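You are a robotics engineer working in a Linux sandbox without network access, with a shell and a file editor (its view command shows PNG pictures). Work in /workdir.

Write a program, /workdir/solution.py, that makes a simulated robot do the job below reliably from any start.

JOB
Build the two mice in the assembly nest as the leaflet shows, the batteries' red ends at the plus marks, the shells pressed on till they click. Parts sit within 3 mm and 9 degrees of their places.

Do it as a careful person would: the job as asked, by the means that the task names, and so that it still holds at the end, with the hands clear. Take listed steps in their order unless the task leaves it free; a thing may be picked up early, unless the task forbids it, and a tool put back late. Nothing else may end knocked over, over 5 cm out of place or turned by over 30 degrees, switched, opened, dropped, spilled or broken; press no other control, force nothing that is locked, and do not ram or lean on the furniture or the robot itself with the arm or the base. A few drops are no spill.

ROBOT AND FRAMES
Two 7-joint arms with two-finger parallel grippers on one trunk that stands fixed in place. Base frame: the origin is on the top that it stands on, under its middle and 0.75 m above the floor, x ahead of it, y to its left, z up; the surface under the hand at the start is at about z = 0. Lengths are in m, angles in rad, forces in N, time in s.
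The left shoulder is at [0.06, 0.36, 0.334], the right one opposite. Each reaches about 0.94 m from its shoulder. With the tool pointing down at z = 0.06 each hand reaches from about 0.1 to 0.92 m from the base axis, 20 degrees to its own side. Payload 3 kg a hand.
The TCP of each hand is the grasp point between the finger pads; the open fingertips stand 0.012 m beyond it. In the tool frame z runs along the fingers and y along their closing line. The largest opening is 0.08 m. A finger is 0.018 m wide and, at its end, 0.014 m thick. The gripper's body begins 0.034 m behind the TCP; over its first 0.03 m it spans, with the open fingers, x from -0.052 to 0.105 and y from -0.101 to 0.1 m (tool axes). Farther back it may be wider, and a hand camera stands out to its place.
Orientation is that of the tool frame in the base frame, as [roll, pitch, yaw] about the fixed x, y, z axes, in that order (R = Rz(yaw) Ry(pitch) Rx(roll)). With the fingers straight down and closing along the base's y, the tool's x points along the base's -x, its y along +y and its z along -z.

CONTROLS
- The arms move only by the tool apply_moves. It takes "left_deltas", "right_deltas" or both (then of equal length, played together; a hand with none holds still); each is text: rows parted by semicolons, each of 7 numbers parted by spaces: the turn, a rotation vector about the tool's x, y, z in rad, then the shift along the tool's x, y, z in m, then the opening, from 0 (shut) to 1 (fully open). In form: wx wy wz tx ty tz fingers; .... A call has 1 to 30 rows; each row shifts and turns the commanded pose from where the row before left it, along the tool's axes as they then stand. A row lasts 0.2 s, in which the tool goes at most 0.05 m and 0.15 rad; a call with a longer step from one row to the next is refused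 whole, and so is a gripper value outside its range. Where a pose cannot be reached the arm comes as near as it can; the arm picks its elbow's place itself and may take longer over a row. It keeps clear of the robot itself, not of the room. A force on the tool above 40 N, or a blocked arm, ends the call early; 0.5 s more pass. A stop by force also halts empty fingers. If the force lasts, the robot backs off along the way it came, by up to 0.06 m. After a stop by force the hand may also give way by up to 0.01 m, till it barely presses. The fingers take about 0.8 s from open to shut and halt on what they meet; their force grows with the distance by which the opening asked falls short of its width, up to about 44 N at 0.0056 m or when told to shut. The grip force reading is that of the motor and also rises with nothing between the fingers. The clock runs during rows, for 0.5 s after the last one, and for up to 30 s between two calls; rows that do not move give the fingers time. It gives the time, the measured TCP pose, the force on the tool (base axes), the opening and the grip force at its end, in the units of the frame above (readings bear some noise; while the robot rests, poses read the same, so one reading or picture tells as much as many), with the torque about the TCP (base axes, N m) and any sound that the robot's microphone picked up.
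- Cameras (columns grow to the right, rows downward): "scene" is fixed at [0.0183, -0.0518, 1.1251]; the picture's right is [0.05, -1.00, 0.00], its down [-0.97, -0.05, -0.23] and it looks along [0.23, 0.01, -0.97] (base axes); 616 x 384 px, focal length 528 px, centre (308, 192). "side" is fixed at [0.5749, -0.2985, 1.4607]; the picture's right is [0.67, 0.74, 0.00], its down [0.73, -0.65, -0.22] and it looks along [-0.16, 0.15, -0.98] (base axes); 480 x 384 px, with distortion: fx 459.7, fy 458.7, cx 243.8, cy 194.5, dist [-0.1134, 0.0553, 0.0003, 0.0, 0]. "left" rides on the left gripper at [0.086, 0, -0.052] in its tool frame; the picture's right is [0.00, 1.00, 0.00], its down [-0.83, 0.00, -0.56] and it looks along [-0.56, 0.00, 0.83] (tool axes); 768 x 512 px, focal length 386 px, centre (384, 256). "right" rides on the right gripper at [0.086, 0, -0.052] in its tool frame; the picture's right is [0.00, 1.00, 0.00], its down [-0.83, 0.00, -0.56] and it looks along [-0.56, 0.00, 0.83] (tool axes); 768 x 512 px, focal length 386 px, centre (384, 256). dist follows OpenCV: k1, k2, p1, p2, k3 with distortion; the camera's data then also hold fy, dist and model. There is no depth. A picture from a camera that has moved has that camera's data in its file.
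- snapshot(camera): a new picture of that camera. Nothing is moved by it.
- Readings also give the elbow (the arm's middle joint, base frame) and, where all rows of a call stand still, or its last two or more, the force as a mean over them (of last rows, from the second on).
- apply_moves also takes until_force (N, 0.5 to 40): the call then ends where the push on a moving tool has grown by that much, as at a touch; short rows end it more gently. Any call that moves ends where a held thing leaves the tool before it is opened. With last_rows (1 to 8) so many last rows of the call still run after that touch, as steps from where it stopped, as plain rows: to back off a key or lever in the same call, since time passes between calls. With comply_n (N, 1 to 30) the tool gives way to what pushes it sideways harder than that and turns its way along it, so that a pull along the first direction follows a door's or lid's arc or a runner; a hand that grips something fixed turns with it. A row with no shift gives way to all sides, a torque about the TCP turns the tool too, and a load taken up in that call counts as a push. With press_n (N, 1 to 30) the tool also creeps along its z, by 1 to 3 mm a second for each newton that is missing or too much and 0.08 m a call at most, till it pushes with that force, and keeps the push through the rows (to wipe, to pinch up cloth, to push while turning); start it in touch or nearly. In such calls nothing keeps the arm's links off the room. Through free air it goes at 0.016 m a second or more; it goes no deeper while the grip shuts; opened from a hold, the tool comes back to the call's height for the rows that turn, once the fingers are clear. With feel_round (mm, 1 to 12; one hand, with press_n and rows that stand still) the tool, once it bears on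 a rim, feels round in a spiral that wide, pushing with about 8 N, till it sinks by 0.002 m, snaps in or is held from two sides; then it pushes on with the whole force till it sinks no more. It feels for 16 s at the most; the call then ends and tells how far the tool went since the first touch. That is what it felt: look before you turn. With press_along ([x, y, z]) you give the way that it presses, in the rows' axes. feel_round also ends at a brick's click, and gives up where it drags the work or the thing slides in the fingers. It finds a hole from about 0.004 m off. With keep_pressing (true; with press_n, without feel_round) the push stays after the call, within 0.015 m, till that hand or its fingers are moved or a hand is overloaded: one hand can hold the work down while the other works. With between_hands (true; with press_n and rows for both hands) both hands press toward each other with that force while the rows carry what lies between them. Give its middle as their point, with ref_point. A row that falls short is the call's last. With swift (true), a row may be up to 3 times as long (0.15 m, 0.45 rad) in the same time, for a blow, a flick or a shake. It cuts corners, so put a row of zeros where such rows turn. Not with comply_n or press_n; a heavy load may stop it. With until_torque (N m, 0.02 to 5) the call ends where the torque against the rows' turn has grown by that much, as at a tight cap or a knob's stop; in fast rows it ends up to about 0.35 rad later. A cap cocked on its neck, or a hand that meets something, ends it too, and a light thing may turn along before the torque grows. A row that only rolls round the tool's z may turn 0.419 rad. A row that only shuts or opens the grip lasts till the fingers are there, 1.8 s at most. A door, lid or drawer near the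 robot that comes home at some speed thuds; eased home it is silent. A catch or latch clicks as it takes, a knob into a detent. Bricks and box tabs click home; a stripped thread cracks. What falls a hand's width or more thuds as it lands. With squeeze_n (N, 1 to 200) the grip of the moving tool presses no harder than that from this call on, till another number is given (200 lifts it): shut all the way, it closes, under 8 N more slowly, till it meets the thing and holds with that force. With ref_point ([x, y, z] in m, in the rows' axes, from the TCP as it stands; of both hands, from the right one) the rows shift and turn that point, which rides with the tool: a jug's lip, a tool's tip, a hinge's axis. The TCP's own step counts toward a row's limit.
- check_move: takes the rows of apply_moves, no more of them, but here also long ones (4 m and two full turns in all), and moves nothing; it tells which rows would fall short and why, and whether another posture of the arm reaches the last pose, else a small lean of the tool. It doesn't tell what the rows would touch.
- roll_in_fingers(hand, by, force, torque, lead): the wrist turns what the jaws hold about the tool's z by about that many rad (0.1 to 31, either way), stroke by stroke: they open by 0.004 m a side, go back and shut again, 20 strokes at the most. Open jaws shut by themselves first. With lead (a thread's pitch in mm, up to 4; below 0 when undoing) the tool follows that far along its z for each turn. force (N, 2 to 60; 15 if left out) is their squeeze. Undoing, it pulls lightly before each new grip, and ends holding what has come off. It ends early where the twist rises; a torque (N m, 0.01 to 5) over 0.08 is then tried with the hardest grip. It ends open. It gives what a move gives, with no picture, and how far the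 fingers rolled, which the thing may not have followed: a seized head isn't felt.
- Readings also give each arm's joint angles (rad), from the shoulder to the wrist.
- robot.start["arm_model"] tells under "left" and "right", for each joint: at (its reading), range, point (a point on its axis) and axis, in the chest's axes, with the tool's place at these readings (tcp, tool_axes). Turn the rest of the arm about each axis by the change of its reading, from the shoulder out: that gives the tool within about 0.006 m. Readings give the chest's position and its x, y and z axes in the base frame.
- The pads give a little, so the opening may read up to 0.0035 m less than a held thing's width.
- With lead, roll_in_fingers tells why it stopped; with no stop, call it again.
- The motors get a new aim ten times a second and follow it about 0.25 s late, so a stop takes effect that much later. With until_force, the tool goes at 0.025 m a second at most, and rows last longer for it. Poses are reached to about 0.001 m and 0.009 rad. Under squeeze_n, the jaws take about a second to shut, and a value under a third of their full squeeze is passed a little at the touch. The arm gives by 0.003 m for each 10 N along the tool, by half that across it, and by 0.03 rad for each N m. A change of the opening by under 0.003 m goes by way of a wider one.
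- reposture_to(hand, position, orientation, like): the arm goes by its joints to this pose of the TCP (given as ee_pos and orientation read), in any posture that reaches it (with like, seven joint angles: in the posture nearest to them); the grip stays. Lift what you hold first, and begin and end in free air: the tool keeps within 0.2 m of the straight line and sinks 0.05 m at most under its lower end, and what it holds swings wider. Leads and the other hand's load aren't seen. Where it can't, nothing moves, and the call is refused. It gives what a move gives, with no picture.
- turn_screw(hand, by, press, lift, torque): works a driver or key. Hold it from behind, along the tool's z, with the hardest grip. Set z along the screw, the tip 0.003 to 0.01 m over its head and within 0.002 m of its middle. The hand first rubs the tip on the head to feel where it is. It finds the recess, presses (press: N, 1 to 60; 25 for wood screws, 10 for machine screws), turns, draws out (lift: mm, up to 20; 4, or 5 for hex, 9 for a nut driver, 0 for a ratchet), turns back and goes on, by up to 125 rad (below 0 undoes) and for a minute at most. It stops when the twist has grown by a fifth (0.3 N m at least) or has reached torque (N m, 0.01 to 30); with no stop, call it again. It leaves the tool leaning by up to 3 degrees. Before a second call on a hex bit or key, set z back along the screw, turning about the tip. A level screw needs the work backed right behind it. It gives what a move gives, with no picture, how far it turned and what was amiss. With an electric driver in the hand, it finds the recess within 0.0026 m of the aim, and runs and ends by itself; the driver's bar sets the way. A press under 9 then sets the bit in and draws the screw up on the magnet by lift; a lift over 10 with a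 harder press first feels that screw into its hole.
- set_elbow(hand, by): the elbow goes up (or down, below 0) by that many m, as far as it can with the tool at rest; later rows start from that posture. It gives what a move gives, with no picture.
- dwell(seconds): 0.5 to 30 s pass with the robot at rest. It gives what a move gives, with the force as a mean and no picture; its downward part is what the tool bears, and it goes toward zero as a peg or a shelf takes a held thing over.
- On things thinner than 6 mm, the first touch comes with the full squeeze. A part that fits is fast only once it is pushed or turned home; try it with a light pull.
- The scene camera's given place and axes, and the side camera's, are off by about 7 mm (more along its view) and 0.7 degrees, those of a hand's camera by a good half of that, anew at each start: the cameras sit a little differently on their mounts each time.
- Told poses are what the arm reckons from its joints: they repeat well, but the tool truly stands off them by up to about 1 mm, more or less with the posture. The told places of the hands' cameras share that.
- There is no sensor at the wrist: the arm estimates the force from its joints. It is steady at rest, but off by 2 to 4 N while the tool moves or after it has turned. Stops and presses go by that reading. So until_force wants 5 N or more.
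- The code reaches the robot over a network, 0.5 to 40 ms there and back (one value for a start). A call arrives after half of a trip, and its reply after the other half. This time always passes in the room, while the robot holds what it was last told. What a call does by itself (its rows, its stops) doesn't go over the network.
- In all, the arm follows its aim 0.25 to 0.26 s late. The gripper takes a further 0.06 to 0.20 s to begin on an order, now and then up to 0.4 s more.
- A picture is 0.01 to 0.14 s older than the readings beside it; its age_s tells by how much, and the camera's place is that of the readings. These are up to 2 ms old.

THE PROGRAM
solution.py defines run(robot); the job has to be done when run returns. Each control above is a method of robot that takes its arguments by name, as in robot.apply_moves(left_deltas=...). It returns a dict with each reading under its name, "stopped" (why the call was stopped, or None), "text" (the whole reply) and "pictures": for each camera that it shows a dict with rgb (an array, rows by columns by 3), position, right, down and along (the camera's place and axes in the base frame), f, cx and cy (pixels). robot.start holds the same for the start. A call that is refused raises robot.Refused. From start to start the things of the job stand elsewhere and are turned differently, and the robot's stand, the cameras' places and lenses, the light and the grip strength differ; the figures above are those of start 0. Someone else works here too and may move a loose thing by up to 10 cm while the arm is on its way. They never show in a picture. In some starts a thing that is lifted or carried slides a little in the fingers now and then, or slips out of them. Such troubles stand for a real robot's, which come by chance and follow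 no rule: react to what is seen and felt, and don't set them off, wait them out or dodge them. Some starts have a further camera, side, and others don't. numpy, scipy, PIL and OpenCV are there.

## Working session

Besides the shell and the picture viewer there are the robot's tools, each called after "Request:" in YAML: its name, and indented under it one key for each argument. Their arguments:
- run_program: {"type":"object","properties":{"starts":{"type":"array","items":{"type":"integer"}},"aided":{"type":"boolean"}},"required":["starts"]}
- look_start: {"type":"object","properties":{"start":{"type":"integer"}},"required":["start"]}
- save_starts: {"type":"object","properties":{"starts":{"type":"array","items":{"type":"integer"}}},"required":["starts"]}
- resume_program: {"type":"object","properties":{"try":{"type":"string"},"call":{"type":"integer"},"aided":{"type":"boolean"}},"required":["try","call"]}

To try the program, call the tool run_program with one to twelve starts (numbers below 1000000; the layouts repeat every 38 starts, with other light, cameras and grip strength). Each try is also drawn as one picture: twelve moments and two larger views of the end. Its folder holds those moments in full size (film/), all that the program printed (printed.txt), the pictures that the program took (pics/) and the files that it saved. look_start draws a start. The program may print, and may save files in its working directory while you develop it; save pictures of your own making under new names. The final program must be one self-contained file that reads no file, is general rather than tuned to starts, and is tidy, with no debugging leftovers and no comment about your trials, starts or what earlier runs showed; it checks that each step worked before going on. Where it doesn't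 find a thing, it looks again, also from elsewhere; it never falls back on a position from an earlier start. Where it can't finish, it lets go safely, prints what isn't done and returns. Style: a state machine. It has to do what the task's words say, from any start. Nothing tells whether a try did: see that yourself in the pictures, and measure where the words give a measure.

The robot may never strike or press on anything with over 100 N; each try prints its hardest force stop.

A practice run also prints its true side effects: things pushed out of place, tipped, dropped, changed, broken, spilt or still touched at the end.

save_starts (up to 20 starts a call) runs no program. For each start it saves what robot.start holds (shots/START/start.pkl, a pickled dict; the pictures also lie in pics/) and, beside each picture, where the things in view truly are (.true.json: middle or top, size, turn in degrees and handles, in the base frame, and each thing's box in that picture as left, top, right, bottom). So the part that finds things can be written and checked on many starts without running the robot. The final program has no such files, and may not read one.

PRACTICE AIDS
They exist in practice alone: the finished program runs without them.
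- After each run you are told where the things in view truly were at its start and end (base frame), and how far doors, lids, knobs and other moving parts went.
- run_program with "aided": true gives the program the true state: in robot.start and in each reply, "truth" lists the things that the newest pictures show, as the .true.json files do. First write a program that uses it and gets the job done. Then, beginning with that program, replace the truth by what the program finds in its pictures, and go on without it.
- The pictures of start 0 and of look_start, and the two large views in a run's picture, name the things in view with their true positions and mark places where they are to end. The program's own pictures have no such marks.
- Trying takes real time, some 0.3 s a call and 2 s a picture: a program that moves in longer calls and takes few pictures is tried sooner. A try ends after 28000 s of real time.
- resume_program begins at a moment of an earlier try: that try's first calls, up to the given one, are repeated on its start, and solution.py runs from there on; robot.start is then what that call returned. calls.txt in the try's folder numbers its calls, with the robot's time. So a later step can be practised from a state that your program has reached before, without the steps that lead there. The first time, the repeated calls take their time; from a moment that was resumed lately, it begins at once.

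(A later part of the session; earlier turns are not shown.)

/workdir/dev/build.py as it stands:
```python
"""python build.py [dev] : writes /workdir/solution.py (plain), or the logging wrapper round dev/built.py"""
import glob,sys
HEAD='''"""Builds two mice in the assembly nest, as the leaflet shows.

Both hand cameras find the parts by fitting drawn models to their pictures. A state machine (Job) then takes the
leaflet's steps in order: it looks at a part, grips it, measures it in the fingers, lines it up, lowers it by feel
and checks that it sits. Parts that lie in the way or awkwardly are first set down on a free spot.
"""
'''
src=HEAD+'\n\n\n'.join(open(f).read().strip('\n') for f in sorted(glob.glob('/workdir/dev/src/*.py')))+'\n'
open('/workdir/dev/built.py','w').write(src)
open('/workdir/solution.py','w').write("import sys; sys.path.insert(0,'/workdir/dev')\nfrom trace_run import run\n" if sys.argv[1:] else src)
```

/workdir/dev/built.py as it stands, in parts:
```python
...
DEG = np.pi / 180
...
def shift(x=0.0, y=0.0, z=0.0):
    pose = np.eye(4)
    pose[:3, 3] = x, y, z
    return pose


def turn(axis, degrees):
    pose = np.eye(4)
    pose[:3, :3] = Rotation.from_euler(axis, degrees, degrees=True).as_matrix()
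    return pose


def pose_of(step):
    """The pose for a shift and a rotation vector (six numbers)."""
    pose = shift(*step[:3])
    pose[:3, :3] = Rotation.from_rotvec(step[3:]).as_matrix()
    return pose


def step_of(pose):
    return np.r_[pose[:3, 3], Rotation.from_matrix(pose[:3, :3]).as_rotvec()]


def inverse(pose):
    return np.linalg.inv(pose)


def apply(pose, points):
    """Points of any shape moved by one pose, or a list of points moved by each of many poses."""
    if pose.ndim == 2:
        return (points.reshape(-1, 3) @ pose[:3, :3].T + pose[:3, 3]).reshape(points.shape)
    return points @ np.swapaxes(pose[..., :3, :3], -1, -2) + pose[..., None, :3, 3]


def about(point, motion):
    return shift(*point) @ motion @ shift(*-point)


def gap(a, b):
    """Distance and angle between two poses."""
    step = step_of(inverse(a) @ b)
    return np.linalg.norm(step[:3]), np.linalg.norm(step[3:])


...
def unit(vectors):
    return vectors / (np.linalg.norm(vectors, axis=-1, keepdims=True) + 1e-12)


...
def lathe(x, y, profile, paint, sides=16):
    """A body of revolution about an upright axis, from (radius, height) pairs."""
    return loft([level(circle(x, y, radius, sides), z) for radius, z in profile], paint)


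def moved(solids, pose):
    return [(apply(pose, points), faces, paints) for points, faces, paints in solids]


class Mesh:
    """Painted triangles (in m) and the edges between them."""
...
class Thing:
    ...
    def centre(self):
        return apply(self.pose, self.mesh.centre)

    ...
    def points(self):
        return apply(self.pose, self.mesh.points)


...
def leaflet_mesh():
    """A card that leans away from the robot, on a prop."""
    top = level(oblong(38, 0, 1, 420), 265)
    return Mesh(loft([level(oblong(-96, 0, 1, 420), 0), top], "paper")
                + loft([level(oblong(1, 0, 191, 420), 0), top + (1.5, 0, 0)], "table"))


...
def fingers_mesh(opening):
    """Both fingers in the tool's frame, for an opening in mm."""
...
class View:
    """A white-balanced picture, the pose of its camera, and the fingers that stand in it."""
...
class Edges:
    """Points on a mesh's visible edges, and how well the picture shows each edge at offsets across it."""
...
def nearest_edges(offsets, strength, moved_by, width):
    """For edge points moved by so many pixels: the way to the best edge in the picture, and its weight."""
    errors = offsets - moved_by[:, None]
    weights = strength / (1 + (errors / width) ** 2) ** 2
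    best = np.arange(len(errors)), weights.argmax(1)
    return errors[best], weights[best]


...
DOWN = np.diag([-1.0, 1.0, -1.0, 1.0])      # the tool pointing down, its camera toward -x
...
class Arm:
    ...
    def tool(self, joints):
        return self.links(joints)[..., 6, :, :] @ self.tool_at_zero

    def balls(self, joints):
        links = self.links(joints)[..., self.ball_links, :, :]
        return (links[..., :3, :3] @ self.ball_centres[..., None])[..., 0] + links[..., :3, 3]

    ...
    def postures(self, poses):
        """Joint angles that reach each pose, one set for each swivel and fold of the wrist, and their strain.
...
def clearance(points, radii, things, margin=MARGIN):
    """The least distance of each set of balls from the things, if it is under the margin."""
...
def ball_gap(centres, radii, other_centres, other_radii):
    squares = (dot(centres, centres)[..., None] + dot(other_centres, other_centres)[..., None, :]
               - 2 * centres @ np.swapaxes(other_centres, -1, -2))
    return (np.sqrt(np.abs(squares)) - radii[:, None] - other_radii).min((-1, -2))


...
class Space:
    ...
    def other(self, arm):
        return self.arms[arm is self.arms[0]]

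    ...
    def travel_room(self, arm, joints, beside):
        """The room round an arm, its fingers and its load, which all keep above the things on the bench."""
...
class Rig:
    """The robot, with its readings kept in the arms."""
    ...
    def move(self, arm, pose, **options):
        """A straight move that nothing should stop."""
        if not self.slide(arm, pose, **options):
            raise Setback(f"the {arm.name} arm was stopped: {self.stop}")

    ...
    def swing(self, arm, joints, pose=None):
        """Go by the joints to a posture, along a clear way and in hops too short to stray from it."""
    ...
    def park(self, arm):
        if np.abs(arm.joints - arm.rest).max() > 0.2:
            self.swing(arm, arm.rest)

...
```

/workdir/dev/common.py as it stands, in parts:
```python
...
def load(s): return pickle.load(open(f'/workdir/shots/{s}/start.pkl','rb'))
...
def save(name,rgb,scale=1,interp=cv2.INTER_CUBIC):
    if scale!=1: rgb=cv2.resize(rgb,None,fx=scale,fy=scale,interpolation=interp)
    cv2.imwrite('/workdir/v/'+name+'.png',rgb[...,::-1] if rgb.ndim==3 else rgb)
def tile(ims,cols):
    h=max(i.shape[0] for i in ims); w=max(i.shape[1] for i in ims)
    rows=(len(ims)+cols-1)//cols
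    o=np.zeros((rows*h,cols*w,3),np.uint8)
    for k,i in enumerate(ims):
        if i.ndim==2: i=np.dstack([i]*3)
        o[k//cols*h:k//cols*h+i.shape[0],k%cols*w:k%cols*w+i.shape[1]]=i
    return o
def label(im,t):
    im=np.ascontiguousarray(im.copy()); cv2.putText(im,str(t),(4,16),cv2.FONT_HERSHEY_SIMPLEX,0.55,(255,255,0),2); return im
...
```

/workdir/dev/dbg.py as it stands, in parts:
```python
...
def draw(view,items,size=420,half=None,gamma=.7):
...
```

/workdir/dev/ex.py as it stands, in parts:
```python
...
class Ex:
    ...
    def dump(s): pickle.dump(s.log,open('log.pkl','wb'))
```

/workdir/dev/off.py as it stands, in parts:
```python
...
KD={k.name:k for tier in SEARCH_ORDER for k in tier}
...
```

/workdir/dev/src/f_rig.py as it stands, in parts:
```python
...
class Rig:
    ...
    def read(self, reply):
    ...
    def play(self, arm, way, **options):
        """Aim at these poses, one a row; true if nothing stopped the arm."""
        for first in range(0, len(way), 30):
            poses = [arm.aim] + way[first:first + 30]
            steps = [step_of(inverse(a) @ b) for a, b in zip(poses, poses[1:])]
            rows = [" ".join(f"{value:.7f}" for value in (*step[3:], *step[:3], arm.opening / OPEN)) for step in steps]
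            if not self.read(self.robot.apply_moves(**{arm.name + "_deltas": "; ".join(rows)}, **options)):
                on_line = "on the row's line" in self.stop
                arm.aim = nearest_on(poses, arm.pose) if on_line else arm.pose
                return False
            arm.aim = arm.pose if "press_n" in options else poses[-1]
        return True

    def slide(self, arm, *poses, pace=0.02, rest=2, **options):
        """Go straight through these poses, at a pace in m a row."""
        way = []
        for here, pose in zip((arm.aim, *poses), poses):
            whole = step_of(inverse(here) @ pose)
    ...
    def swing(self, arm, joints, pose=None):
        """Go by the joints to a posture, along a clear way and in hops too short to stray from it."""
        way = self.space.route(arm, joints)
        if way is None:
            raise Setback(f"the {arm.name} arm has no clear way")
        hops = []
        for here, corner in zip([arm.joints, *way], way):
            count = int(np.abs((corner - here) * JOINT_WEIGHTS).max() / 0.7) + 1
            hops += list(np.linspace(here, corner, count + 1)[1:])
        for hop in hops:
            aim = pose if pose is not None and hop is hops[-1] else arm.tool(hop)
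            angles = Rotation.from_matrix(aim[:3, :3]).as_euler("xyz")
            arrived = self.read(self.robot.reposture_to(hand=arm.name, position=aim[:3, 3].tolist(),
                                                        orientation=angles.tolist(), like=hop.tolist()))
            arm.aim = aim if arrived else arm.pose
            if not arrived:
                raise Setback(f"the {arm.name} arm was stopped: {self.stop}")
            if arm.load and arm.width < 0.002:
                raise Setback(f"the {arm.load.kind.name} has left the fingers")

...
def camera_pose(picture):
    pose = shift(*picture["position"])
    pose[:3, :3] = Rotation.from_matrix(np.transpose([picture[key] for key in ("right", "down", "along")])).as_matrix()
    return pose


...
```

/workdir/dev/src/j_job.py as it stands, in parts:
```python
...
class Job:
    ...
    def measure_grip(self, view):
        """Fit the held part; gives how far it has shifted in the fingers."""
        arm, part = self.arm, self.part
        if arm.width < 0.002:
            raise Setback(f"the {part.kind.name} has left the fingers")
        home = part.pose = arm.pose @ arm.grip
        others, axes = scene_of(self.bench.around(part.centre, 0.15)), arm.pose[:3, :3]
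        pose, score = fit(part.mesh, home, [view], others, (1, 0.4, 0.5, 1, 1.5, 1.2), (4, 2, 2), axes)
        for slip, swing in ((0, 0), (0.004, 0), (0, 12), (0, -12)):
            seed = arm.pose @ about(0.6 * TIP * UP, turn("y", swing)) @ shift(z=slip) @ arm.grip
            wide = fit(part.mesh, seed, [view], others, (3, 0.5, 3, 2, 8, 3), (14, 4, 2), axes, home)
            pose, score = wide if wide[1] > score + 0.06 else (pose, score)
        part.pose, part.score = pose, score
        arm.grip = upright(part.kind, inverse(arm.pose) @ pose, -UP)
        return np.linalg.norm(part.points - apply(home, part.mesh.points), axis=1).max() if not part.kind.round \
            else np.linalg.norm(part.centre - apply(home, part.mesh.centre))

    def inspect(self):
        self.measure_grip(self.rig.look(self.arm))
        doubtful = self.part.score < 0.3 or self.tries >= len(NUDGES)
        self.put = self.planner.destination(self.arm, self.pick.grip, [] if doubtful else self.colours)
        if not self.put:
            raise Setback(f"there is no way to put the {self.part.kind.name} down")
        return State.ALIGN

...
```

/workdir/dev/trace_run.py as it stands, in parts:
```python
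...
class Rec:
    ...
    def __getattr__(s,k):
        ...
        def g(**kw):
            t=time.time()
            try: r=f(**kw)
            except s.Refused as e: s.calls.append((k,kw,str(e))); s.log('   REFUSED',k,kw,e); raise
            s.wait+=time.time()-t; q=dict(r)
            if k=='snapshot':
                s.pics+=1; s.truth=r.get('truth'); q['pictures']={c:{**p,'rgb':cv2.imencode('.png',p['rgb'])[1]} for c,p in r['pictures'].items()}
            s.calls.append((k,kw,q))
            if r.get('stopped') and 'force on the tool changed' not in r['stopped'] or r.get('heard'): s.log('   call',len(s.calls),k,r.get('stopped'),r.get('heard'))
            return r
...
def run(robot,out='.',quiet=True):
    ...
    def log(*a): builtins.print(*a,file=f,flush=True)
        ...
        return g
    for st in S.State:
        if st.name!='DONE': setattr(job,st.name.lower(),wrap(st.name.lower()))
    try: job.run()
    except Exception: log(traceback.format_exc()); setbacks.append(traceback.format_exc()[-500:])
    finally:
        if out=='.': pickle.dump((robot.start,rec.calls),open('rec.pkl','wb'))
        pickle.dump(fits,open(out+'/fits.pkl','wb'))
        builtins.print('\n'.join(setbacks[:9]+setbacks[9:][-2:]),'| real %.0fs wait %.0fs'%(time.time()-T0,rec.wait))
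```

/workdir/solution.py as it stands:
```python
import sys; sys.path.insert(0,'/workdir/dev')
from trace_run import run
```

```bash
cd /workdir; tail -2 runs/019_start0/calls.txt; cat > dev/rv.py <<'EOF'
"""offline access to a recorded run: R=Run(dir|'19' |'19,0'); R.view(pic), R.fits, R.truth(pic); CLI: rv.py run pic[:kind] ... -> v/rv.png"""
from off import *
import glob
def rundir(r):
    if os.path.isdir(str(r)): return r
    a=str(r).split(','); return sorted(glob.glob('/workdir/runs/%03d_start%s'%(int(a[0]),a[1] if a[1:] else '*')))[0]
class Run:
    def __init__(s,r):
        s.dir=rundir(r); s.start,s.calls=pickle.load(open(s.dir+'/rec.pkl','rb')); s.fits=pickle.load(open(s.dir+'/fits.pkl','rb'))
        s.snaps=[(k,c[1]['camera'],c[2]) for k,c in enumerate(s.calls) if c[0]=='snapshot']; s.tint={}
        for k,cam,r in s.snaps:
            if cam not in s.tint: s.tint[cam]=unit(np.median(s.raw(r,cam)[200:].reshape(-1,3),axis=0))*3**.5
    def raw(s,r,cam): return cv2.imdecode(r['pictures'][cam]['rgb'],1).astype(np.float32)
    def truth(s,pic): return s.snaps[pic-1][2].get('truth')
    def view(s,pic):
        k,cam,r=s.snaps[pic-1]; p=r['pictures'][cam]; rgb=s.raw(r,cam); rgb/=(s.tint[cam]*np.median(rgb[200::4,::4])).astype(np.float32)
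        f=next((f for f in s.fits if f[0]==pic),None)
        if f is None: return View(rgb,(p['f'],p['cx'],p['cy']),camera_pose(p),[])
        v=View(rgb,(p['f'],p['cx'],p['cy']),f[5],[(fingers_mesh(round(f[7]/MM,1)),f[6])]); v.tool=f[6]; return v
    def at(s,pic): return [(f[1],f[2],f[3] or KD[f[2]].mesh,f[4],[(KD[n].mesh,p) for n,p in f[8]]) for f in s.fits if f[0]==pic]
if __name__=='__main__':
    R=Run(sys.argv[1]); ims=[]
    for a in sys.argv[2:]:
        pic,*key=a.split(':'); pic=int(pic); v=R.view(pic)
        if key==['raw']: ims.append(label(cv2.resize((255*np.clip(v.rgb[::-1,::-1]/2.3,0,1)**.7).astype(np.uint8),(630,420),interpolation=cv2.INTER_AREA),a)); continue
        for tag,name,m,p,o in R.at(pic):
            if not key or key[0] in name: ims.append(label(draw(v,[(m,p,o)]),'%d %s %s'%(pic,tag,name)))
    save('rv',tile(ims,min(len(ims),3 if len(ims)!=4 else 2)))
EOF
python - <<'EOF'
import sys; sys.path.insert(0,'/workdir/dev')
import mods,inspect; print(inspect.getsource(mods))
EOF
cd dev; python rv.py 19 56 57 65
```

```text
376 650.1 s reposture_to
377 651.9 s reposture_to
"""load the src modules into one namespace"""
import glob,os,types
def load_src(upto='z',skip=''):
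    m=types.ModuleType('sol'); import sys; sys.modules['sol']=m
    for f in sorted(glob.glob('/workdir/dev/src/*.py')):
        k=os.path.basename(f)[0]
        if k<=upto and k not in skip: exec(compile(open(f).read(),f,'exec'),m.__dict__)
    return m
```

View /workdir/v/rv.png

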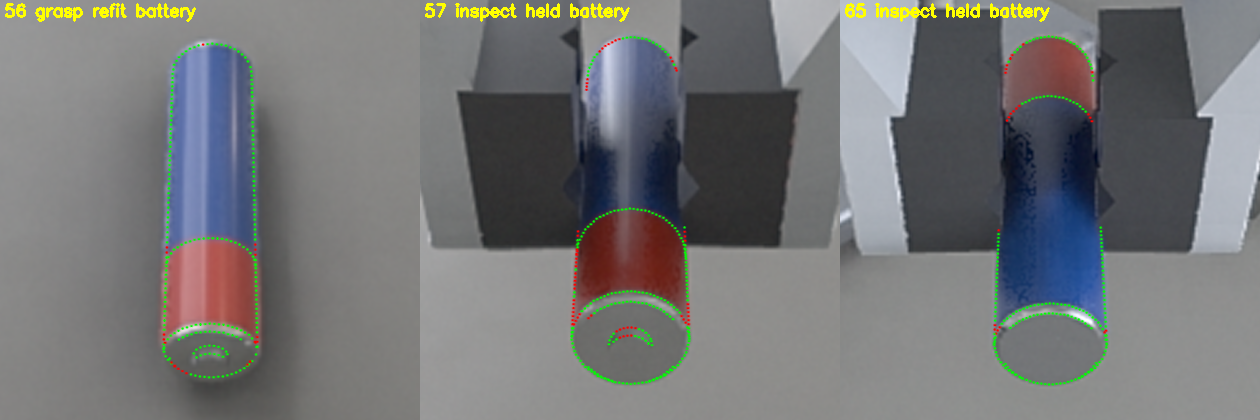

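```bash
cd /workdir/dev; cat shapefit.py | head -60; python - <<'EOF'
from rv import *
R=Run(19)
for p in (56,57): print([t for t in R.truth(p) if 'batt' in t['name']][:1])
print([t for t in R.truth(57)][:0], R.calls[300][2].keys())
EOF
```

```text
"""offline: fit shape parameters + per view poses"""
from ortho import *
import mods
S=mods.load_src('c',skip='b'); globals().update({k:v for k,v in S.__dict__.items() if not k.startswith('__')})
def mkview(p,C=None,wb=None):
    rgb=p['rgb'].astype('f4'); t=np.median(rgb[200:].reshape(-1,3),0)
    if wb is not None: t=wb*t.mean()
    return View(rgb/t.astype('f4'),(385.6,384,256),cam(p) if C is None else C,[])
def shapefit(build,par,items,fixed=(),reaches=(6,4,3,2,2,2),slack=(1e-3,1e-3,1e-3,.006,.006,.006),psig=2.,verbose=True,flat=None):
    """items: list of dict(view,pose,others,[kw]); each has its own pose with prior round a shared group pose"""
    names=[k for k in par if k not in fixed]; par=dict(par); p0=dict(par); n=len(names)
    groups=sorted({it.get('group',0) for it in items}); G={g:[it for it in items if it.get('group',0)==g][0]['pose'].copy() for g in groups}
    for it in items: it['d']=np.zeros(6)
    N=n+6*len(items)+6*len(groups); sl=1/np.array(slack)**2
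    for reach in reaches:
        cache={}
        def get(kw):
            key=str(kw)
            if key not in cache:
                m=Mesh(build(par,**kw)); D=np.array([(np.vstack([s[0] for s in build({**par,k:par[k]+1e-3},**kw)])*MM-m.points)/1e-3 for k in names]).reshape(n,-1,3); cache[key]=m,D
            return cache[key]
        ES=[]
        for it in items:
            m,D=get(it.get('kw',{})); it['mesh']=m; ES.append(EdgeSearch(it['view'],m,it['pose'],it.get('others',[]),reach,most=1200))
        dp=np.zeros(n)
        for width in np.geomspace(reach*.8,max(reach*.25,.6),5):
            H=np.zeros((N,N)); b=np.zeros(N); H[:n,:n]+=np.eye(n)/psig**2; b[:n]-=(np.array([par[k]-p0[k] for k in names])+dp)/psig**2
            for i,(it,e) in enumerate(zip(items,ES)):
                m,D=get(it.get('kw',{})); Dp=(D[:,e.corners]*e.blend[None,...,None]).sum(2)
                X=e.points+np.tensordot(dp,Dp,1); rel=inverse(e.view.pose)@it['pose']; loc=apply(rel,X)
                err,w=e.match(loc,width); sp=e.slopes(loc)@rel[:3,:3]
                J=np.zeros((len(X),N)); J[:,:n]=(Dp*sp).sum(-1).T; o=n+6*i; J[:,o:o+6]=np.c_[sp,np.cross(X,sp)]
                it['stat']=(np.sqrt((w*err**2).sum()/w.sum()),w.mean()); it['e']=e; it['w']=w
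                w=w*np.minimum(e.size,.5)*1.5*e.spacing/2/width; H+=J.T@(J*w[:,None]); b+=J.T@(w*err)
                g=it.get('group',0); go=n+6*len(items)+6*groups.index(g); d=step_of(inverse(G[g])@it['pose']); it['d']=d
                A=np.zeros((6,N)); A[:,o:o+6]=np.eye(6); A[:,go:go+6]=-np.eye(6); H+=A.T@(A*sl[:,None]); b-=A.T@(sl*d)
            H[n:,n:]+=np.eye(N-n)*1e2
            if flat is not None:
                for j,g in enumerate(groups):
                    o=n+6*len(items)+6*j; up=G[g][2,:3]
                    for k,(v,sg) in enumerate(((G[g][2,3]-flat,5e-5),(up[1],5e-4),(-up[0],5e-4))): H[o+2+k,o+2+k]+=1/sg**2; b[o+2+k]-=v/sg**2
            x=np.linalg.solve(H,b); dp+=x[:n]
            for i,it in enumerate(items): it['pose']=it['pose']@pose_of(x[n+6*i:n+6*i+6])
            for j,g in enumerate(groups): o=n+6*len(items)+6*j; G[g]=G[g]@pose_of(x[o:o+6])
        for k,d in zip(names,dp): par[k]+=d
    sd=np.sqrt(np.diag(np.linalg.inv(H))[:n])*.5
    if verbose:
        print('{'+', '.join(f"'{k}':{par[k]:.3f}" for k in par)+'}'); print('loose:',[f'{k}±{s:.2f}' for k,s in zip(names,sd) if s>.12])
        for g in G: print('group',g,(G[g][:3,3]*1e3).round(1),Rotation.from_matrix(G[g][:3,:3]).as_euler('xyz',degrees=True).round(2))
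        print('rms/inl',' '.join('%.2f/%.2f'%it['stat'] for it in items))
    return par,G
def overlay(it,half=None,size=460,gamma=.7):
    e=it['e']; v=e.view; px=v.project(apply(it['pose'],e.points)); lo,hi=px.min(0),px.max(0); c=(lo+hi)/2; half=half or (hi-lo).max()/2+6; s=size/2/half
    M=np.array([[-s,0,(c[0]+half)*s],[0,-s,(c[1]+half)*s]])
    im=cv2.warpAffine(v.rgb,M,(size,size),flags=cv2.INTER_CUBIC); im=(255*np.clip(im/2.1,0,1)**gamma).astype(np.uint8)
    for q,w in zip(px@M[:,:2].T+M[:,2],it['w']): cv2.circle(im,tuple((q*16).astype(int)),10,(0,255,0) if w>.3 else (255,0,0),-1,cv2.LINE_AA,4)
    return im
def colours(items):
    acc={}
    for it in items:
[{'name': 'red-tipped battery', 'centre': [0.59, 0.208, 0.005], 'size': [0.044, 0.01, 0.01], 'yaw': 135.0, 'tilt': 0, 'foot_top_z': [0.0, 0.01]}]
[{'name': 'red-tipped battery', 'centre': [0.59, 0.208, 0.005], 'size': [0.044, 0.01, 0.01], 'yaw': 135.0, 'tilt': 0, 'foot_top_z': [0.0, 0.01]}]
[] dict_keys(['stopped', 'text', 'time_s', 'left_ee_pos', 'left_orientation', 'left_force', 'left_wrist_torque', 'left_width', 'left_grip_force', 'left_joint angles', 'left_elbow', 'right_ee_pos', 'right_orientation', 'right_force', 'right_wrist_torque', 'right_width', 'right_grip_force', 'right_joint angles', 'right_elbow', 'chest position', 'chest axes', 'truth', 'pictures'])
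```

```bash
cd /workdir/dev; cat > t_batt.py <<'EOF'
from rv import *
R=Run(19)
def mesh(p):
    r,c,a,b,band,nr,nh,ch=p
    profile=[(r-c,a),(r,a+ch),(r,band),(r,b-ch),(r-c,b),(nr,b),(nr,b+nh)]
    return Mesh(moved(lathe(0,0,profile,["plate","cell","red","plate","plate","plate"],20),turn("x",90)))
p=np.array([4.95,.55,-21.5,21.2,9.4,1.8,1.,.6])
items=[]
for g,h in ((56,57),(60,61),(64,65)):
    v=R.view(g); pose=R.at(g)[0][3]; vh=R.view(h)
    # tool pose at the grasp
    k=R.snaps[h-1][0]; cam=R.snaps[h-1][1]; r=R.calls[k-2][2]; T=shift(*r[cam+'_ee_pos']); T[:3,:3]=Rotation.from_euler('xyz',r[cam+'_orientation']).as_matrix()
    held=inverse(T)@pose; held[1,3]=0
    items+=[[v,pose,pose.copy(),(2,2,.2,.3,.3,2)],[vh,vh.tool@held,vh.tool@held,(.4,.4,.3,1,1,1)]]
for it in range(8):
    m=mesh(p); D=[(mesh(p+1e-2*e).points-m.points)/1e-2 for e in np.eye(len(p))]
    n=len(p); N=n+6*len(items); H=np.zeros((N,N)); b=np.zeros(N); H[:n,:n]+=np.eye(n)*4; sc=[]
    for i,(v,pose,home,sl) in enumerate(items):
        e=Edges(v,m,pose,v.fingers,4 if it<4 else 2); err,w=nearest_edges(e.offsets,e.strength,np.zeros(len(e.points)),3 if it<3 else 1.2); sc.append((w@e.worth/e.worth.sum())); w=w*e.worth/4
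        loc=apply(inverse(pose),e.points); A,B=m.points[m.edges[:,0]],m.points[m.edges[:,1]]
        t=np.clip(dot(loc[:,None]-A,B-A)/dot(B-A,B-A),0,1); d=np.linalg.norm(A+t[...,None]*(B-A)-loc[:,None],axis=-1); j=d.argmin(1); t=t[np.arange(len(j)),j][:,None]
        J=np.zeros((len(loc),N))
        for k in range(n): J[:,k]=dot(((1-t)*D[k][m.edges[j,0]]+t*D[k][m.edges[j,1]])@pose[:3,:3].T,e.slopes)
        c=pose[:3,3]; o=n+6*i; J[:,o:o+6]=np.c_[e.slopes,np.cross(e.points-c,e.slopes)]
        st=1/(np.array(sl)*np.repeat([MM,DEG],3))**2; drift=np.r_[c-home[:3,3],step_of(pose@inverse(home))[3:]]
        H+=J.T@(J*w[:,None]); b+=J.T@(w*err); H[o:o+6,o:o+6]+=np.diag(st); b[o:o+6]-=st*drift
    x=np.linalg.solve(H,b); p=p+x[:n]
    for i,I in enumerate(items): I[1]=about(I[1][:3,3],pose_of(x[n+6*i:n+6*i+6]))@I[1]
    print(p,np.array(sc))
for I in items: print(d6(I[2],I[1]),I[1][2,3]*1e3)
save('rv',tile([draw(I[0],[(mesh(p),I[1],[])]) for I in items],3))
EOF
python t_batt.py
```

```text
[  5.06   0.35 -21.7   21.41   9.38   1.72   1.08   0.83] [0.81 0.43 0.85 0.53 0.86 0.56]
[  5.07   0.33 -21.71  21.37   9.35   1.67   1.09   0.88] [0.81 0.56 0.84 0.59 0.86 0.64]
[  5.06   0.31 -21.78  21.4    9.33   1.65   1.08   0.92] [0.81 0.57 0.85 0.58 0.84 0.64]
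[  5.05   0.31 -21.83  21.41   9.32   1.65   1.05   0.95] [0.71 0.51 0.8  0.52 0.75 0.54]
[  5.05   0.3  -21.85  21.42   9.32   1.65   1.03   0.96] [0.72 0.5  0.81 0.51 0.76 0.53]
[  5.04   0.3  -21.86  21.42   9.31   1.66   1.02   0.97] [0.72 0.49 0.81 0.51 0.76 0.53]
[  5.04   0.3  -21.87  21.42   9.31   1.66   1.03   0.97] [0.72 0.5  0.81 0.51 0.76 0.53]
[  5.04   0.29 -21.87  21.42   9.31   1.66   1.03   0.97] [0.72 0.49 0.81 0.51 0.76 0.54]
[-0.01 -0.15 -0.03 -0.03 -0.   -0.07] 4.9289486464385615
[-0.01  0.08  0.15 -0.01 -0.01  0.19] 77.10774964578974
[-0.   -0.16 -0.02 -0.04  0.   -0.  ] 5.250243574388284
[ 0.05 -0.08  0.01  0.05 -0.01  0.06] 77.27857931516169
[ 0.01 -0.01 -0.02  0.01 -0.   -0.01] 5.066475214397858
[-0.05  0.02  0.11 -0.22  0.02  0.04] 77.49895257674751
```

View /workdir/v/rv.png

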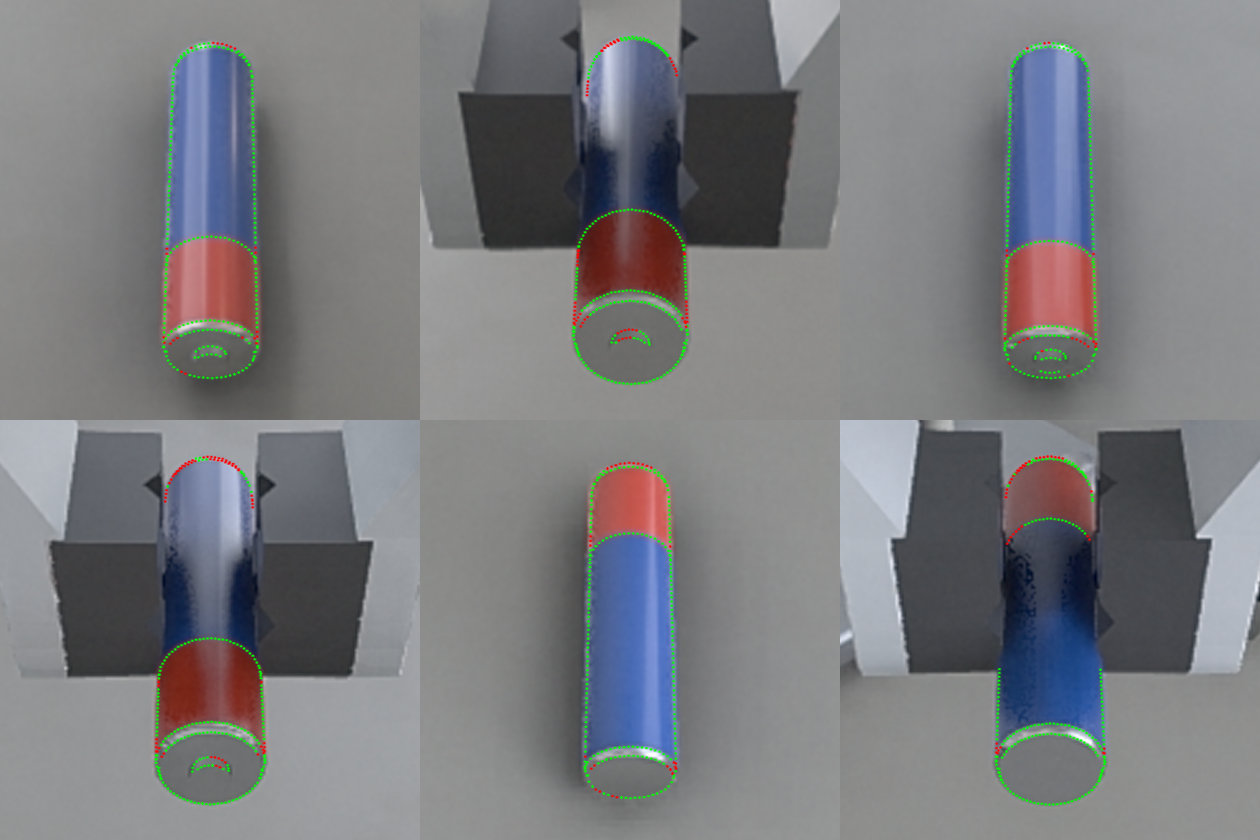

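```bash
cd /workdir/dev; sed -i 's/profile = \[(4.4, -21.5).*/profile = [(4.7, -21.85), (5.12, -21.1), (5.12, 9.3), (5.12, 20.7), (4.7, 21.4), (1.7, 21.4), (1.7, 22.4)]/' src/b_models.py
cat > t_ref.py <<'EOF'
from rv import *
rows=[]
for run in sys.argv[1:]:
    R=Run(run); rb=type('r',(),{'start':R.start})(); rig=Rig(rb); sp=rig.space
    for k,(name,kw,r) in enumerate(R.calls):
        if name=='reposture_to':
            a=rig.arms[kw['hand']=='right']; o=sp.other(a); q=np.array(kw['like']); path=np.linspace(a.joints,q,12)
            b=a.balls(path); g=np.linalg.norm(b[:,:,None]-o.balls(o.joints),axis=-1)-a.radii[:,None]-o.radii
            far,root=a.ball_links>3,a.ball_links<=1
            own=ball_gap(b[:,far],a.radii[far],b[:,root],a.radii[root]); st=[clearance(b[:,a.ball_links>1],a.radii[a.ball_links>1],[t],.2) for t in sp.stands]
            i,j=np.unravel_index(g[-1].argmin(),g[-1].shape)
            rows.append((isinstance(r,str),run,k+1,a.name,g[-1].min()*1e3,g.min()*1e3,i,j,own[-1]*1e3,own.min()*1e3,st[0].min()*1e3,st[1].min()*1e3,st[2].min()*1e3,np.array(kw['position']),0 if isinstance(r,str) else np.abs(np.array(r[a.name+'_joint angles'])-q).max()))
        if not isinstance(r,str) and name!='snapshot' and 'left_ee_pos' in r: rig.read(r)
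f=lambda r:print('%d %s #%d %s other end %.0f path %.0f (%d,%d) own end %.0f path %.0f post %.0f plinths %.0f %.0f %s dq %.2f'%r)
for r in rows:
    if r[0]: f(r)
for col in (5,9,10,11,12):
    print('tightest accepted by col',col)
    for r in sorted([r for r in rows if not r[0]],key=lambda r:r[col])[:3]: f(r)
print('max dq'); [f(r) for r in sorted(rows,key=lambda r:-r[-1])[:2]]
EOF
python t_ref.py 19
```

```text
1 19 #225 left other end 28 path 28 (36,5) own end 204 path 196 post 32 plinths 147 37 [ 0.2  -0.28  0.1 ] dq 0.00
1 19 #260 left other end 59 path 59 (30,5) own end 215 path 210 post 45 plinths 155 73 [ 0.24 -0.33  0.18] dq 0.00
1 19 #266 left other end 27 path 27 (36,5) own end 205 path 205 post 19 plinths 140 35 [ 0.2  -0.28  0.1 ] dq 0.00
tightest accepted by col 5
0 19 #102 left other end 161 path 38 (31,5) own end 122 path 122 post 26 plinths 141 88 [ 0.16 -0.01  0.09] dq 0.09
0 19 #101 left other end 38 path 38 (29,5) own end 180 path 180 post 55 plinths 195 88 [ 0.17 -0.2   0.23] dq 0.02
0 19 #356 left other end 143 path 45 (30,5) own end 147 path 147 post 33 plinths 153 81 [ 0.2  -0.06  0.09] dq 0.01
tightest accepted by col 9
0 19 #273 right other end 414 path 384 (15,17) own end 168 path 70 post 126 plinths 200 71 [ 0.42 -0.26  0.32] dq 0.00
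0 19 #271 right other end 384 path 384 (15,3) own end 70 path 70 post 126 plinths 200 71 [ 0.24 -0.25  0.1 ] dq 0.05
0 19 #10 left other end 374 path 374 (27,25) own end 79 path 79 post 200 plinths 97 200 [0.33 0.12 0.34] dq 0.01
tightest accepted by col 10
0 19 #265 left other end 67 path 67 (36,27) own end 214 path 212 post 19 plinths 143 104 [ 0.37 -0.39  0.31] dq 0.01
0 19 #267 left other end 195 path 51 (36,25) own end 202 path 202 post 19 plinths 145 108 [ 0.52 -0.09  0.3 ] dq 0.02
0 19 #233 right other end 87 path 87 (30,3) own end 170 path 170 post 20 plinths 88 195 [0.19 0.14 0.1 ] dq 0.01
tightest accepted by col 11
0 19 #241 right other end 108 path 83 (30,3) own end 183 path 169 post 21 plinths 87 192 [0.28 0.2  0.19] dq 0.06
0 19 #233 right other end 87 path 87 (30,3) own end 170 path 170 post 20 plinths 88 195 [0.19 0.14 0.1 ] dq 0.01
0 19 #229 right other end 103 path 103 (25,1) own end 203 path 201 post 87 plinths 94 145 [0.22 0.16 0.1 ] dq 0.02
tightest accepted by col 12
0 19 #284 left other end 93 path 63 (29,5) own end 204 path 204 post 88 plinths 146 54 [ 0.26 -0.27  0.21] dq 0.03
0 19 #276 left other end 64 path 64 (29,2) own end 207 path 204 post 82 plinths 147 55 [ 0.21 -0.28  0.1 ] dq 0.03
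0 19 #221 left other end 63 path 63 (27,2) own end 200 path 193 post 121 plinths 144 64 [ 0.23 -0.26  0.1 ] dq 0.04
max dq
0 19 #158 left other end 499 path 435 (3,5) own end 187 path 156 post 200 plinths 148 200 [0.56 0.61 0.48] dq 0.57
0 19 #338 left other end 169 path 169 (31,5) own end 147 path 142 post 40 plinths 140 192 [ 0.24 -0.07  0.16] dq 0.21
```

```bash
cd /workdir
python dev/build.py dev; cat > dev/x_probe.py <<'EOF'
import built as S, numpy as np, pickle, time
from built import *
def run(robot):
    rig=Rig(robot); sp=rig.space; L,R=rig.arms; out=[]; rng=np.random.default_rng(0); f=open('log.txt','w')
    sp.tall=[Thing(leaflet_mesh(),shift(.6,-.06))]; sp.side_wall.pose[1,3]=-.7
    for a in rig.arms: rig.move(a,shift(z=max(.38-a.pose[2,3],0))@a.aim,pace=.04,rest=0)
    def probe(a,centre,n,r0,r1):
        o=sp.other(a); rig.park(o); done=0; t0=time.time()
        while done<n and time.time()-t0<330:
            ang=rng.uniform(-1.2,1.9)*(-1 if centre[1]>0 else 1); r=rng.uniform(r0,r1)
            P=shift(centre[0]+r*np.cos(ang),centre[1]+r*np.sin(ang),rng.choice([.1,.1,.14,.2]))@turn('z',rng.uniform(0,360))@turn('y',rng.choice([0,0,0,-20,20]))@DOWN
            J,st=a.postures(P)
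            if not np.isfinite(st.min()): continue
            q=J[st.argmin()]; room=sp.travel_room(a,q,o.joints)
            b=a.balls(q); far,root=a.ball_links>3,a.ball_links<=1
            g=min(ball_gap(b,a.radii,o.balls(o.joints),o.radii),ball_gap(b[far],a.radii[far],b[root],a.radii[root]),clearance(b[a.ball_links>1],a.radii[a.ball_links>1],sp.stands,.2))
            if room<.002 or g>.07: continue
            P2=shift(*(unit(P[:3,3]*(1,1,0)-np.r_[centre[:2],0])*.07+(0,0,.03)))@P; J2,st2=a.postures(P2); k=np.argmin(np.where(np.isfinite(st2),np.abs(J2-q).max(1),9)); q2=J2[k]
            if not np.abs(q2-q).max()<.6 or sp.travel_room(a,q2,o.joints)<.01 or sp.travel_room(a,np.linspace(q2,q,8),o.joints).min()<.001: continue
            try: rig.swing(a,q2,P2)
            except (Setback,robot.Refused) as e: print('pre',e,file=f,flush=True); out.append((a.name,q2,a.joints,o.joints,False,'pre')); continue
            s=step_of(inverse(a.aim)@P); cm=robot.check_move(**{a.name+'_deltas':' '.join('%.5f'%v for v in (*s[3:],*s[:3],1))})
            q0=a.joints
            try: rig.swing(a,q,P); ok=True
            except (Setback,robot.Refused) as e: ok=False; print(e,file=f)
            out.append((a.name,q,q0,o.joints,ok,cm['text'])); done+=1
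            print(a.name,P[:3,3].round(3),'gap %.0f'%(g*1e3),ok,cm['text'][:200],file=f,flush=True)
    probe(L,R.shoulder,24,.13,.24); rig.park(L)
    probe(R,R.shoulder,16,.14,.26)
    probe(R,np.array([0,-1e-6,0]),10,.1,.2)
    pickle.dump((robot.start,out),open('log.pkl','wb'))
EOF
printf "import sys; sys.path.insert(0,'/workdir/dev')\nfrom x_probe import run\n" > solution.py
```

```text
(no output)
```

Request:
run_program:
  starts: [0]

```text
start 0: the program ran to its end; ended at 372 s after 248 calls; force stops 0; side effects: none; picture: runs/020_start0/film.png
truly, at the start (base frame, m): white mouse base middle [0.372, 0.159, 0.008], turned -90.0 degrees; circuit board middle [0.494, 0.323, 0.009], turned 12.0 degrees; scroll wheel middle [0.185, 0.135, 0.026], turned -83.0 degrees; red-tipped battery middle [0.59, 0.208, 0.005], turned 135.0 degrees; small receiver middle [0.257, 0.092, 0.009], turned 69.0 degrees; blue mouse base middle [0.151, -0.046, 0.008], turned 172.0 degrees; circuit board middle [0.352, -0.063, 0.017], turned 95.0 degrees; scroll wheel middle [0.202, -0.278, 0.026], turned -93.0 degrees; red-tipped battery middle [0.457, -0.506, 0.005], turned -18.0 degrees; small receiver middle [0.235, -0.154, 0.009], turned -171.0 degrees; white button shell middle [0.334, 0.269, 0.015], turned 136.0 degrees; white battery cover middle [0.372, 0.398, 0.015], turned -150.0 degrees; blue button shell middle [0.365, -0.253, 0.015], turned -14.0 degrees; blue battery cover middle [0.214, -0.473, 0.015], turned 1.0 degrees; leaflet middle [0.613, -0.057, 0.133], turned -92.0 degrees; guide bridge middle [0.465, 0.54, 0.006], turned -87.0 degrees
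truly, at the end (base frame, m): white mouse base middle [0.372, 0.159, 0.008], turned -90.0 degrees; circuit board middle [0.494, 0.323, 0.009], turned 12.0 degrees; scroll wheel middle [0.185, 0.135, 0.026], turned -83.0 degrees; red-tipped battery middle [0.59, 0.208, 0.005], turned 135.0 degrees; small receiver middle [0.257, 0.092, 0.009], turned 69.0 degrees; blue mouse base middle [0.151, -0.046, 0.008], turned 172.0 degrees; circuit board middle [0.352, -0.063, 0.017], turned 95.0 degrees; red-tipped battery middle [0.457, -0.506, 0.005], turned -18.0 degrees; small receiver middle [0.235, -0.154, 0.009], turned -171.0 degrees; white button shell middle [0.334, 0.269, 0.015], turned 136.0 degrees; white battery cover middle [0.372, 0.398, 0.015], turned -150.0 degrees; blue button shell middle [0.365, -0.253, 0.015], turned -14.0 degrees; blue battery cover middle [0.214, -0.473, 0.015], turned 1.0 degrees; parts holder middle [0.185, 0.135, 0.014], turned -83.0 degrees; parts holder middle [0.201, -0.278, 0.014], turned -93.0 degrees; leaflet middle [0.613, -0.057, 0.133], turned -92.0 degrees
```

```bash
cd /workdir; cut -c1-200 runs/020_start0/log.txt | grep -v '^it found' | awk '{printf "%s\n",$0}' | sed 's/Every row.*/OK/' | head -70
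```

```text
left [ 0.191 -0.248  0.1  ] gap 41 True every row is in reach
left [ 0.277 -0.291  0.1  ] gap 18 True every row is in reach
left [ 0.288 -0.357  0.1  ] gap 29 True every row is in reach
left [ 0.274 -0.318  0.14 ] gap 31 False every row is in reach
left [ 0.292 -0.321  0.1  ] gap 36 True every row is in reach
left [ 0.23  -0.264  0.1  ] gap 42 True every row is in reach
left [ 0.29  -0.346  0.2  ] gap 33 True every row is in reach
left [ 0.281 -0.341  0.1  ] gap 29 True every row is in reach
pre it found no way there; nothing moved
left [ 0.226 -0.26   0.14 ] gap 54 False every row is in reach
left [ 0.223 -0.251  0.2  ] gap 25 True every row is in reach
left [ 0.259 -0.287  0.1  ] gap 31 True every row is in reach
left [ 0.164 -0.232  0.1  ] gap 19 False left hand would fall short: row 1 (row 1: the arm would meet the robot's body; short by 0.02 m and 0.0 rad; no clear posture reaches the last pose from here; i
left [ 0.262 -0.281  0.1  ] gap 34 True every row is in reach
left [ 0.231 -0.312  0.14 ] gap 29 False every row is in reach
left [ 0.247 -0.242  0.2  ] gap 25 True every row is in reach
left [ 0.216 -0.264  0.14 ] gap 24 True every row is in reach
left [ 0.299 -0.355  0.2  ] gap 37 True every row is in reach
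left [ 0.18  -0.165  0.1  ] gap 51 True every row is in reach
left [ 0.195 -0.174  0.14 ] gap 63 True every row is in reach
left [ 0.14  -0.147  0.1  ] gap 42 True every row is in reach
left [ 0.217 -0.255  0.1  ] gap 46 True every row is in reach
left [ 0.173 -0.202  0.2  ] gap 65 True every row is in reach
left [ 0.265 -0.281  0.14 ] gap 34 True every row is in reach
left [ 0.253 -0.376  0.14 ] gap 14 False every row is in reach
right [ 0.242 -0.251  0.14 ] gap 23 True every row is in reach
right [ 0.215 -0.16   0.14 ] gap 26 True every row is in reach
right [ 0.308 -0.397  0.1  ] gap 63 True every row is in reach
right [ 0.243 -0.51   0.14 ] gap 13 True every row is in reach
right [ 0.31  -0.346  0.2  ] gap 33 True every row is in reach
right [ 0.308 -0.406  0.14 ] gap 56 True every row is in reach
right [ 0.264 -0.202  0.1  ] gap 21 True every row is in reach
right [ 0.161 -0.125  0.1  ] gap 32 True every row is in reach
right [ 0.318 -0.366  0.2  ] gap 22 True every row is in reach
right [ 0.306 -0.38   0.14 ] gap 19 True every row is in reach
right [ 0.155 -0.161  0.2  ] gap 37 True every row is in reach
right [ 0.113 -0.146  0.1  ] gap 11 False right hand would fall short: row 1 (row 1: the arm would meet the robot's body; short by 0.006 m and 0.0 rad; another posture of the arm reaches the last pose
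right [ 0.29  -0.276  0.1  ] gap 67 True every row is in reach
right [ 0.279 -0.291  0.1  ] gap 18 True every row is in reach
right [ 0.093 -0.124  0.1  ] gap 28 True every row is in reach
right [ 0.281 -0.33   0.14 ] gap 21 True every row is in reach
right [0.179 0.059 0.14 ] gap 5 True every row is in reach
right [ 0.087 -0.056  0.14 ] gap 35 True every row is in reach
right [ 0.146 -0.039  0.14 ] gap 40 True every row is in reach
right [ 0.157 -0.067  0.14 ] gap 41 True every row is in reach
right [0.147 0.106 0.1  ] gap 11 True every row is in reach
right [ 0.144 -0.057  0.14 ] gap 25 True every row is in reach
right [0.184 0.033 0.1  ] gap 33 True every row is in reach
right [0.149 0.01  0.2  ] gap 13 True every row is in reach
right [ 0.183 -0.028  0.2  ] gap 6 True every row is in reach
right [0.194 0.028 0.2  ] gap 25 True every row is in reach
```

```bash
cd /workdir/dev; cat > t_ref2.py <<'EOF'
from rv import *
st,out=pickle.load(open('/workdir/runs/020_start0/log.pkl','rb')); rig=Rig(type('r',(),{'start':st})()); sp=rig.space
data=[(n,q,q0,o,ok) for n,q,q0,o,ok,t in out if t!='pre' and 'fall short' not in t]
print([t for *_,t in out if 'fall short' in t])
R=Run(19); rg=Rig(type('r',(),{'start':R.start})())
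for name,kw,r in R.calls:
    if name=='reposture_to':
        a=rg.arms[kw['hand']=='right']; data.append((a.name,np.array(kw['like']),a.joints,rg.space.other(a).joints,not isinstance(r,str)))
    if not isinstance(r,str) and name!='snapshot': rg.read(r)
F=[];ok=np.array([d[4] for d in data])
for n,q,q0,oq,_ in data:
    a=rig.arms[n=='right']; o=sp.other(a); b=a.balls(q)
    g=np.linalg.norm(b[:,None]-o.balls(oq),axis=-1)-a.radii[:,None]-o.radii
    F.append(np.c_[g,np.stack([[clearance(x[None],r,[t],.3) for x,r in zip(b,a.radii)] for t in sp.stands],1)])
F=np.array(F)*1e3; print(F.shape,(~ok).sum())
lo=F[ok].min(0); cover=(F[~ok]<lo).sum(0)
for i,j in zip(*np.nonzero(cover>=max(2,cover.max()-3))): print(i,j,'accepted min %.0f'%lo[i,j],F[~ok][:,i,j].round())
a=rig.arms[0]; print(np.c_[np.arange(len(a.radii)),a.ball_links,a.radii][:19].T); print(a.anchors)
EOF
python t_ref2.py
```

```text
["left hand would fall short: row 1 (row 1: the arm would meet the robot's body; short by 0.02 m and 0.0 rad; no clear posture reaches the last pose from here; it does with the tool turned by [-0.244, 0.052, 0.087] rad about the base axes)", "right hand would fall short: row 1 (row 1: the arm would meet the robot's body; short by 0.006 m and 0.0 rad; another posture of the arm reaches the last pose)"]
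(211, 37, 40) 7
12 8 accepted min 271 [281. 292. 268. 252. 270. 286. 268.]
13 7 accepted min 275 [280. 286. 260. 244. 264. 275. 262.]
13 8 accepted min 300 [314. 314. 293. 283. 298. 307. 295.]
14 5 accepted min 172 [184. 186. 159. 145. 152. 182. 150.]
15 5 accepted min 143 [147. 133. 114. 119. 108. 140. 106.]
16 4 accepted min 100 [105. 113.  79.  64.  89.  95.  88.]
16 5 accepted min 78 [77. 68. 44. 50. 44. 72. 42.]
16 6 accepted min 157 [165. 162. 137. 130. 153. 140. 151.]
16 39 accepted min 99 [108. 118.  86.  69.  91.  89.  89.]
24 3 accepted min 149 [175. 144. 139. 102. 135. 136. 135.]
34 3 accepted min 114 [130. 124.  97.  92. 111.  98. 110.]
34 4 accepted min 104 [110.  87.  72.  87.  77.  82.  76.]
35 3 accepted min 96 [123. 117.  89.  84.  93. 103.  92.]
35 4 accepted min 94 [103.  79.  62.  78.  55.  88.  54.]
36 6 accepted min 143 [163. 133. 122. 139. 116. 147. 115.]
[[ 0.    1.    2.    3.    4.    5.    6.    7.    8.    9.   10.   11.   12.   13.   14.   15.   16.   17.   18.  ]
 [ 0.    0.    0.    1.    1.    1.    1.    1.    1.    3.    3.    3.    3.    4.    4.    4.    4.    6.    6.  ]
 [ 0.08  0.07  0.07  0.07  0.07  0.07  0.07  0.07  0.07  0.07  0.07  0.06  0.06  0.05  0.04  0.06  0.06  0.03  0.03]]
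[[0.06 0.36 0.33]
 [0.06 0.36 0.33]
 [0.08 0.36 0.65]
 [0.16 0.34 0.64]
 [0.51 0.26 0.46]
 [0.51 0.26 0.46]
 [0.59 0.24 0.36]]
```

```bash
cd /workdir/dev; python - <<'EOF'
import re
def sub(f,a,b):
    s=open('src/'+f).read(); assert s.count(a)==1,(f,a,s.count(a)); open('src/'+f,'w').write(s.replace(a,b))
sub('f_rig.py','''            arm.aim = arm.pose if "press_n" in options else poses[-1]
        return True
''','''            arm.aim = arm.pose if "press_n" in options else poses[-1]
            distance, angle = gap(arm.aim, arm.pose)
            if distance > 0.015 or angle > 5 * DEG:
                self.stop, arm.aim = "it fell short", arm.pose
                return False
        return True
''')
sub('f_rig.py','''            arrived = self.read(self.robot.reposture_to(hand=arm.name, position=aim[:3, 3].tolist(),
                                                        orientation=angles.tolist(), like=hop.tolist()))
            arm.aim = aim if arrived else arm.pose
''','''            try:
                arrived = self.read(self.robot.reposture_to(hand=arm.name, position=aim[:3, 3].tolist(),
                                                            orientation=angles.tolist(), like=hop.tolist()))
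                arm.aim = aim if arrived else arm.pose
            except self.robot.Refused:      # rows may go nearer to the other arm
                arrived = self.slide(arm, *arm.tool(np.linspace(arm.joints, hop, 8)[1:-1]), aim, pace=0.03)
''')
sub('j_job.py','(3, 0.5, 3, 2, 8, 3), (14, 4, 2)','(1, 0.5, 3, 2, 8, 3), (14, 4, 2)')
s=open('trace_run.py').read()
s=s.replace("s.log('   REFUSED',k,kw,e)","s.log('   REFUSED',k,kw.get('hand'),np.round(kw.get('position',0),3)*1e3,e)").replace("s.wait+=time.time()-t; q=dict(r)","s.wait+=time.time()-t; q=dict(r); q['real']=time.time()-t")
s=s.replace("builtins.print('\\n'.join(setbacks[:9]+setbacks[9:][-2:]),","builtins.print('\\n'.join(setbacks[:5]+setbacks[5:][-2:]),")
open('trace_run.py','w').write(s)
EOF
cat > ed.py <<'EOF'
def sub(f,a,b):
    import glob
    f,=glob.glob('/workdir/dev/src/'+f+'*'); s=open(f).read(); assert s.count(a)==1,(f,a,s.count(a)); open(f,'w').write(s.replace(a,b))
EOF
python build.py dev
```

```text
(no output)
```

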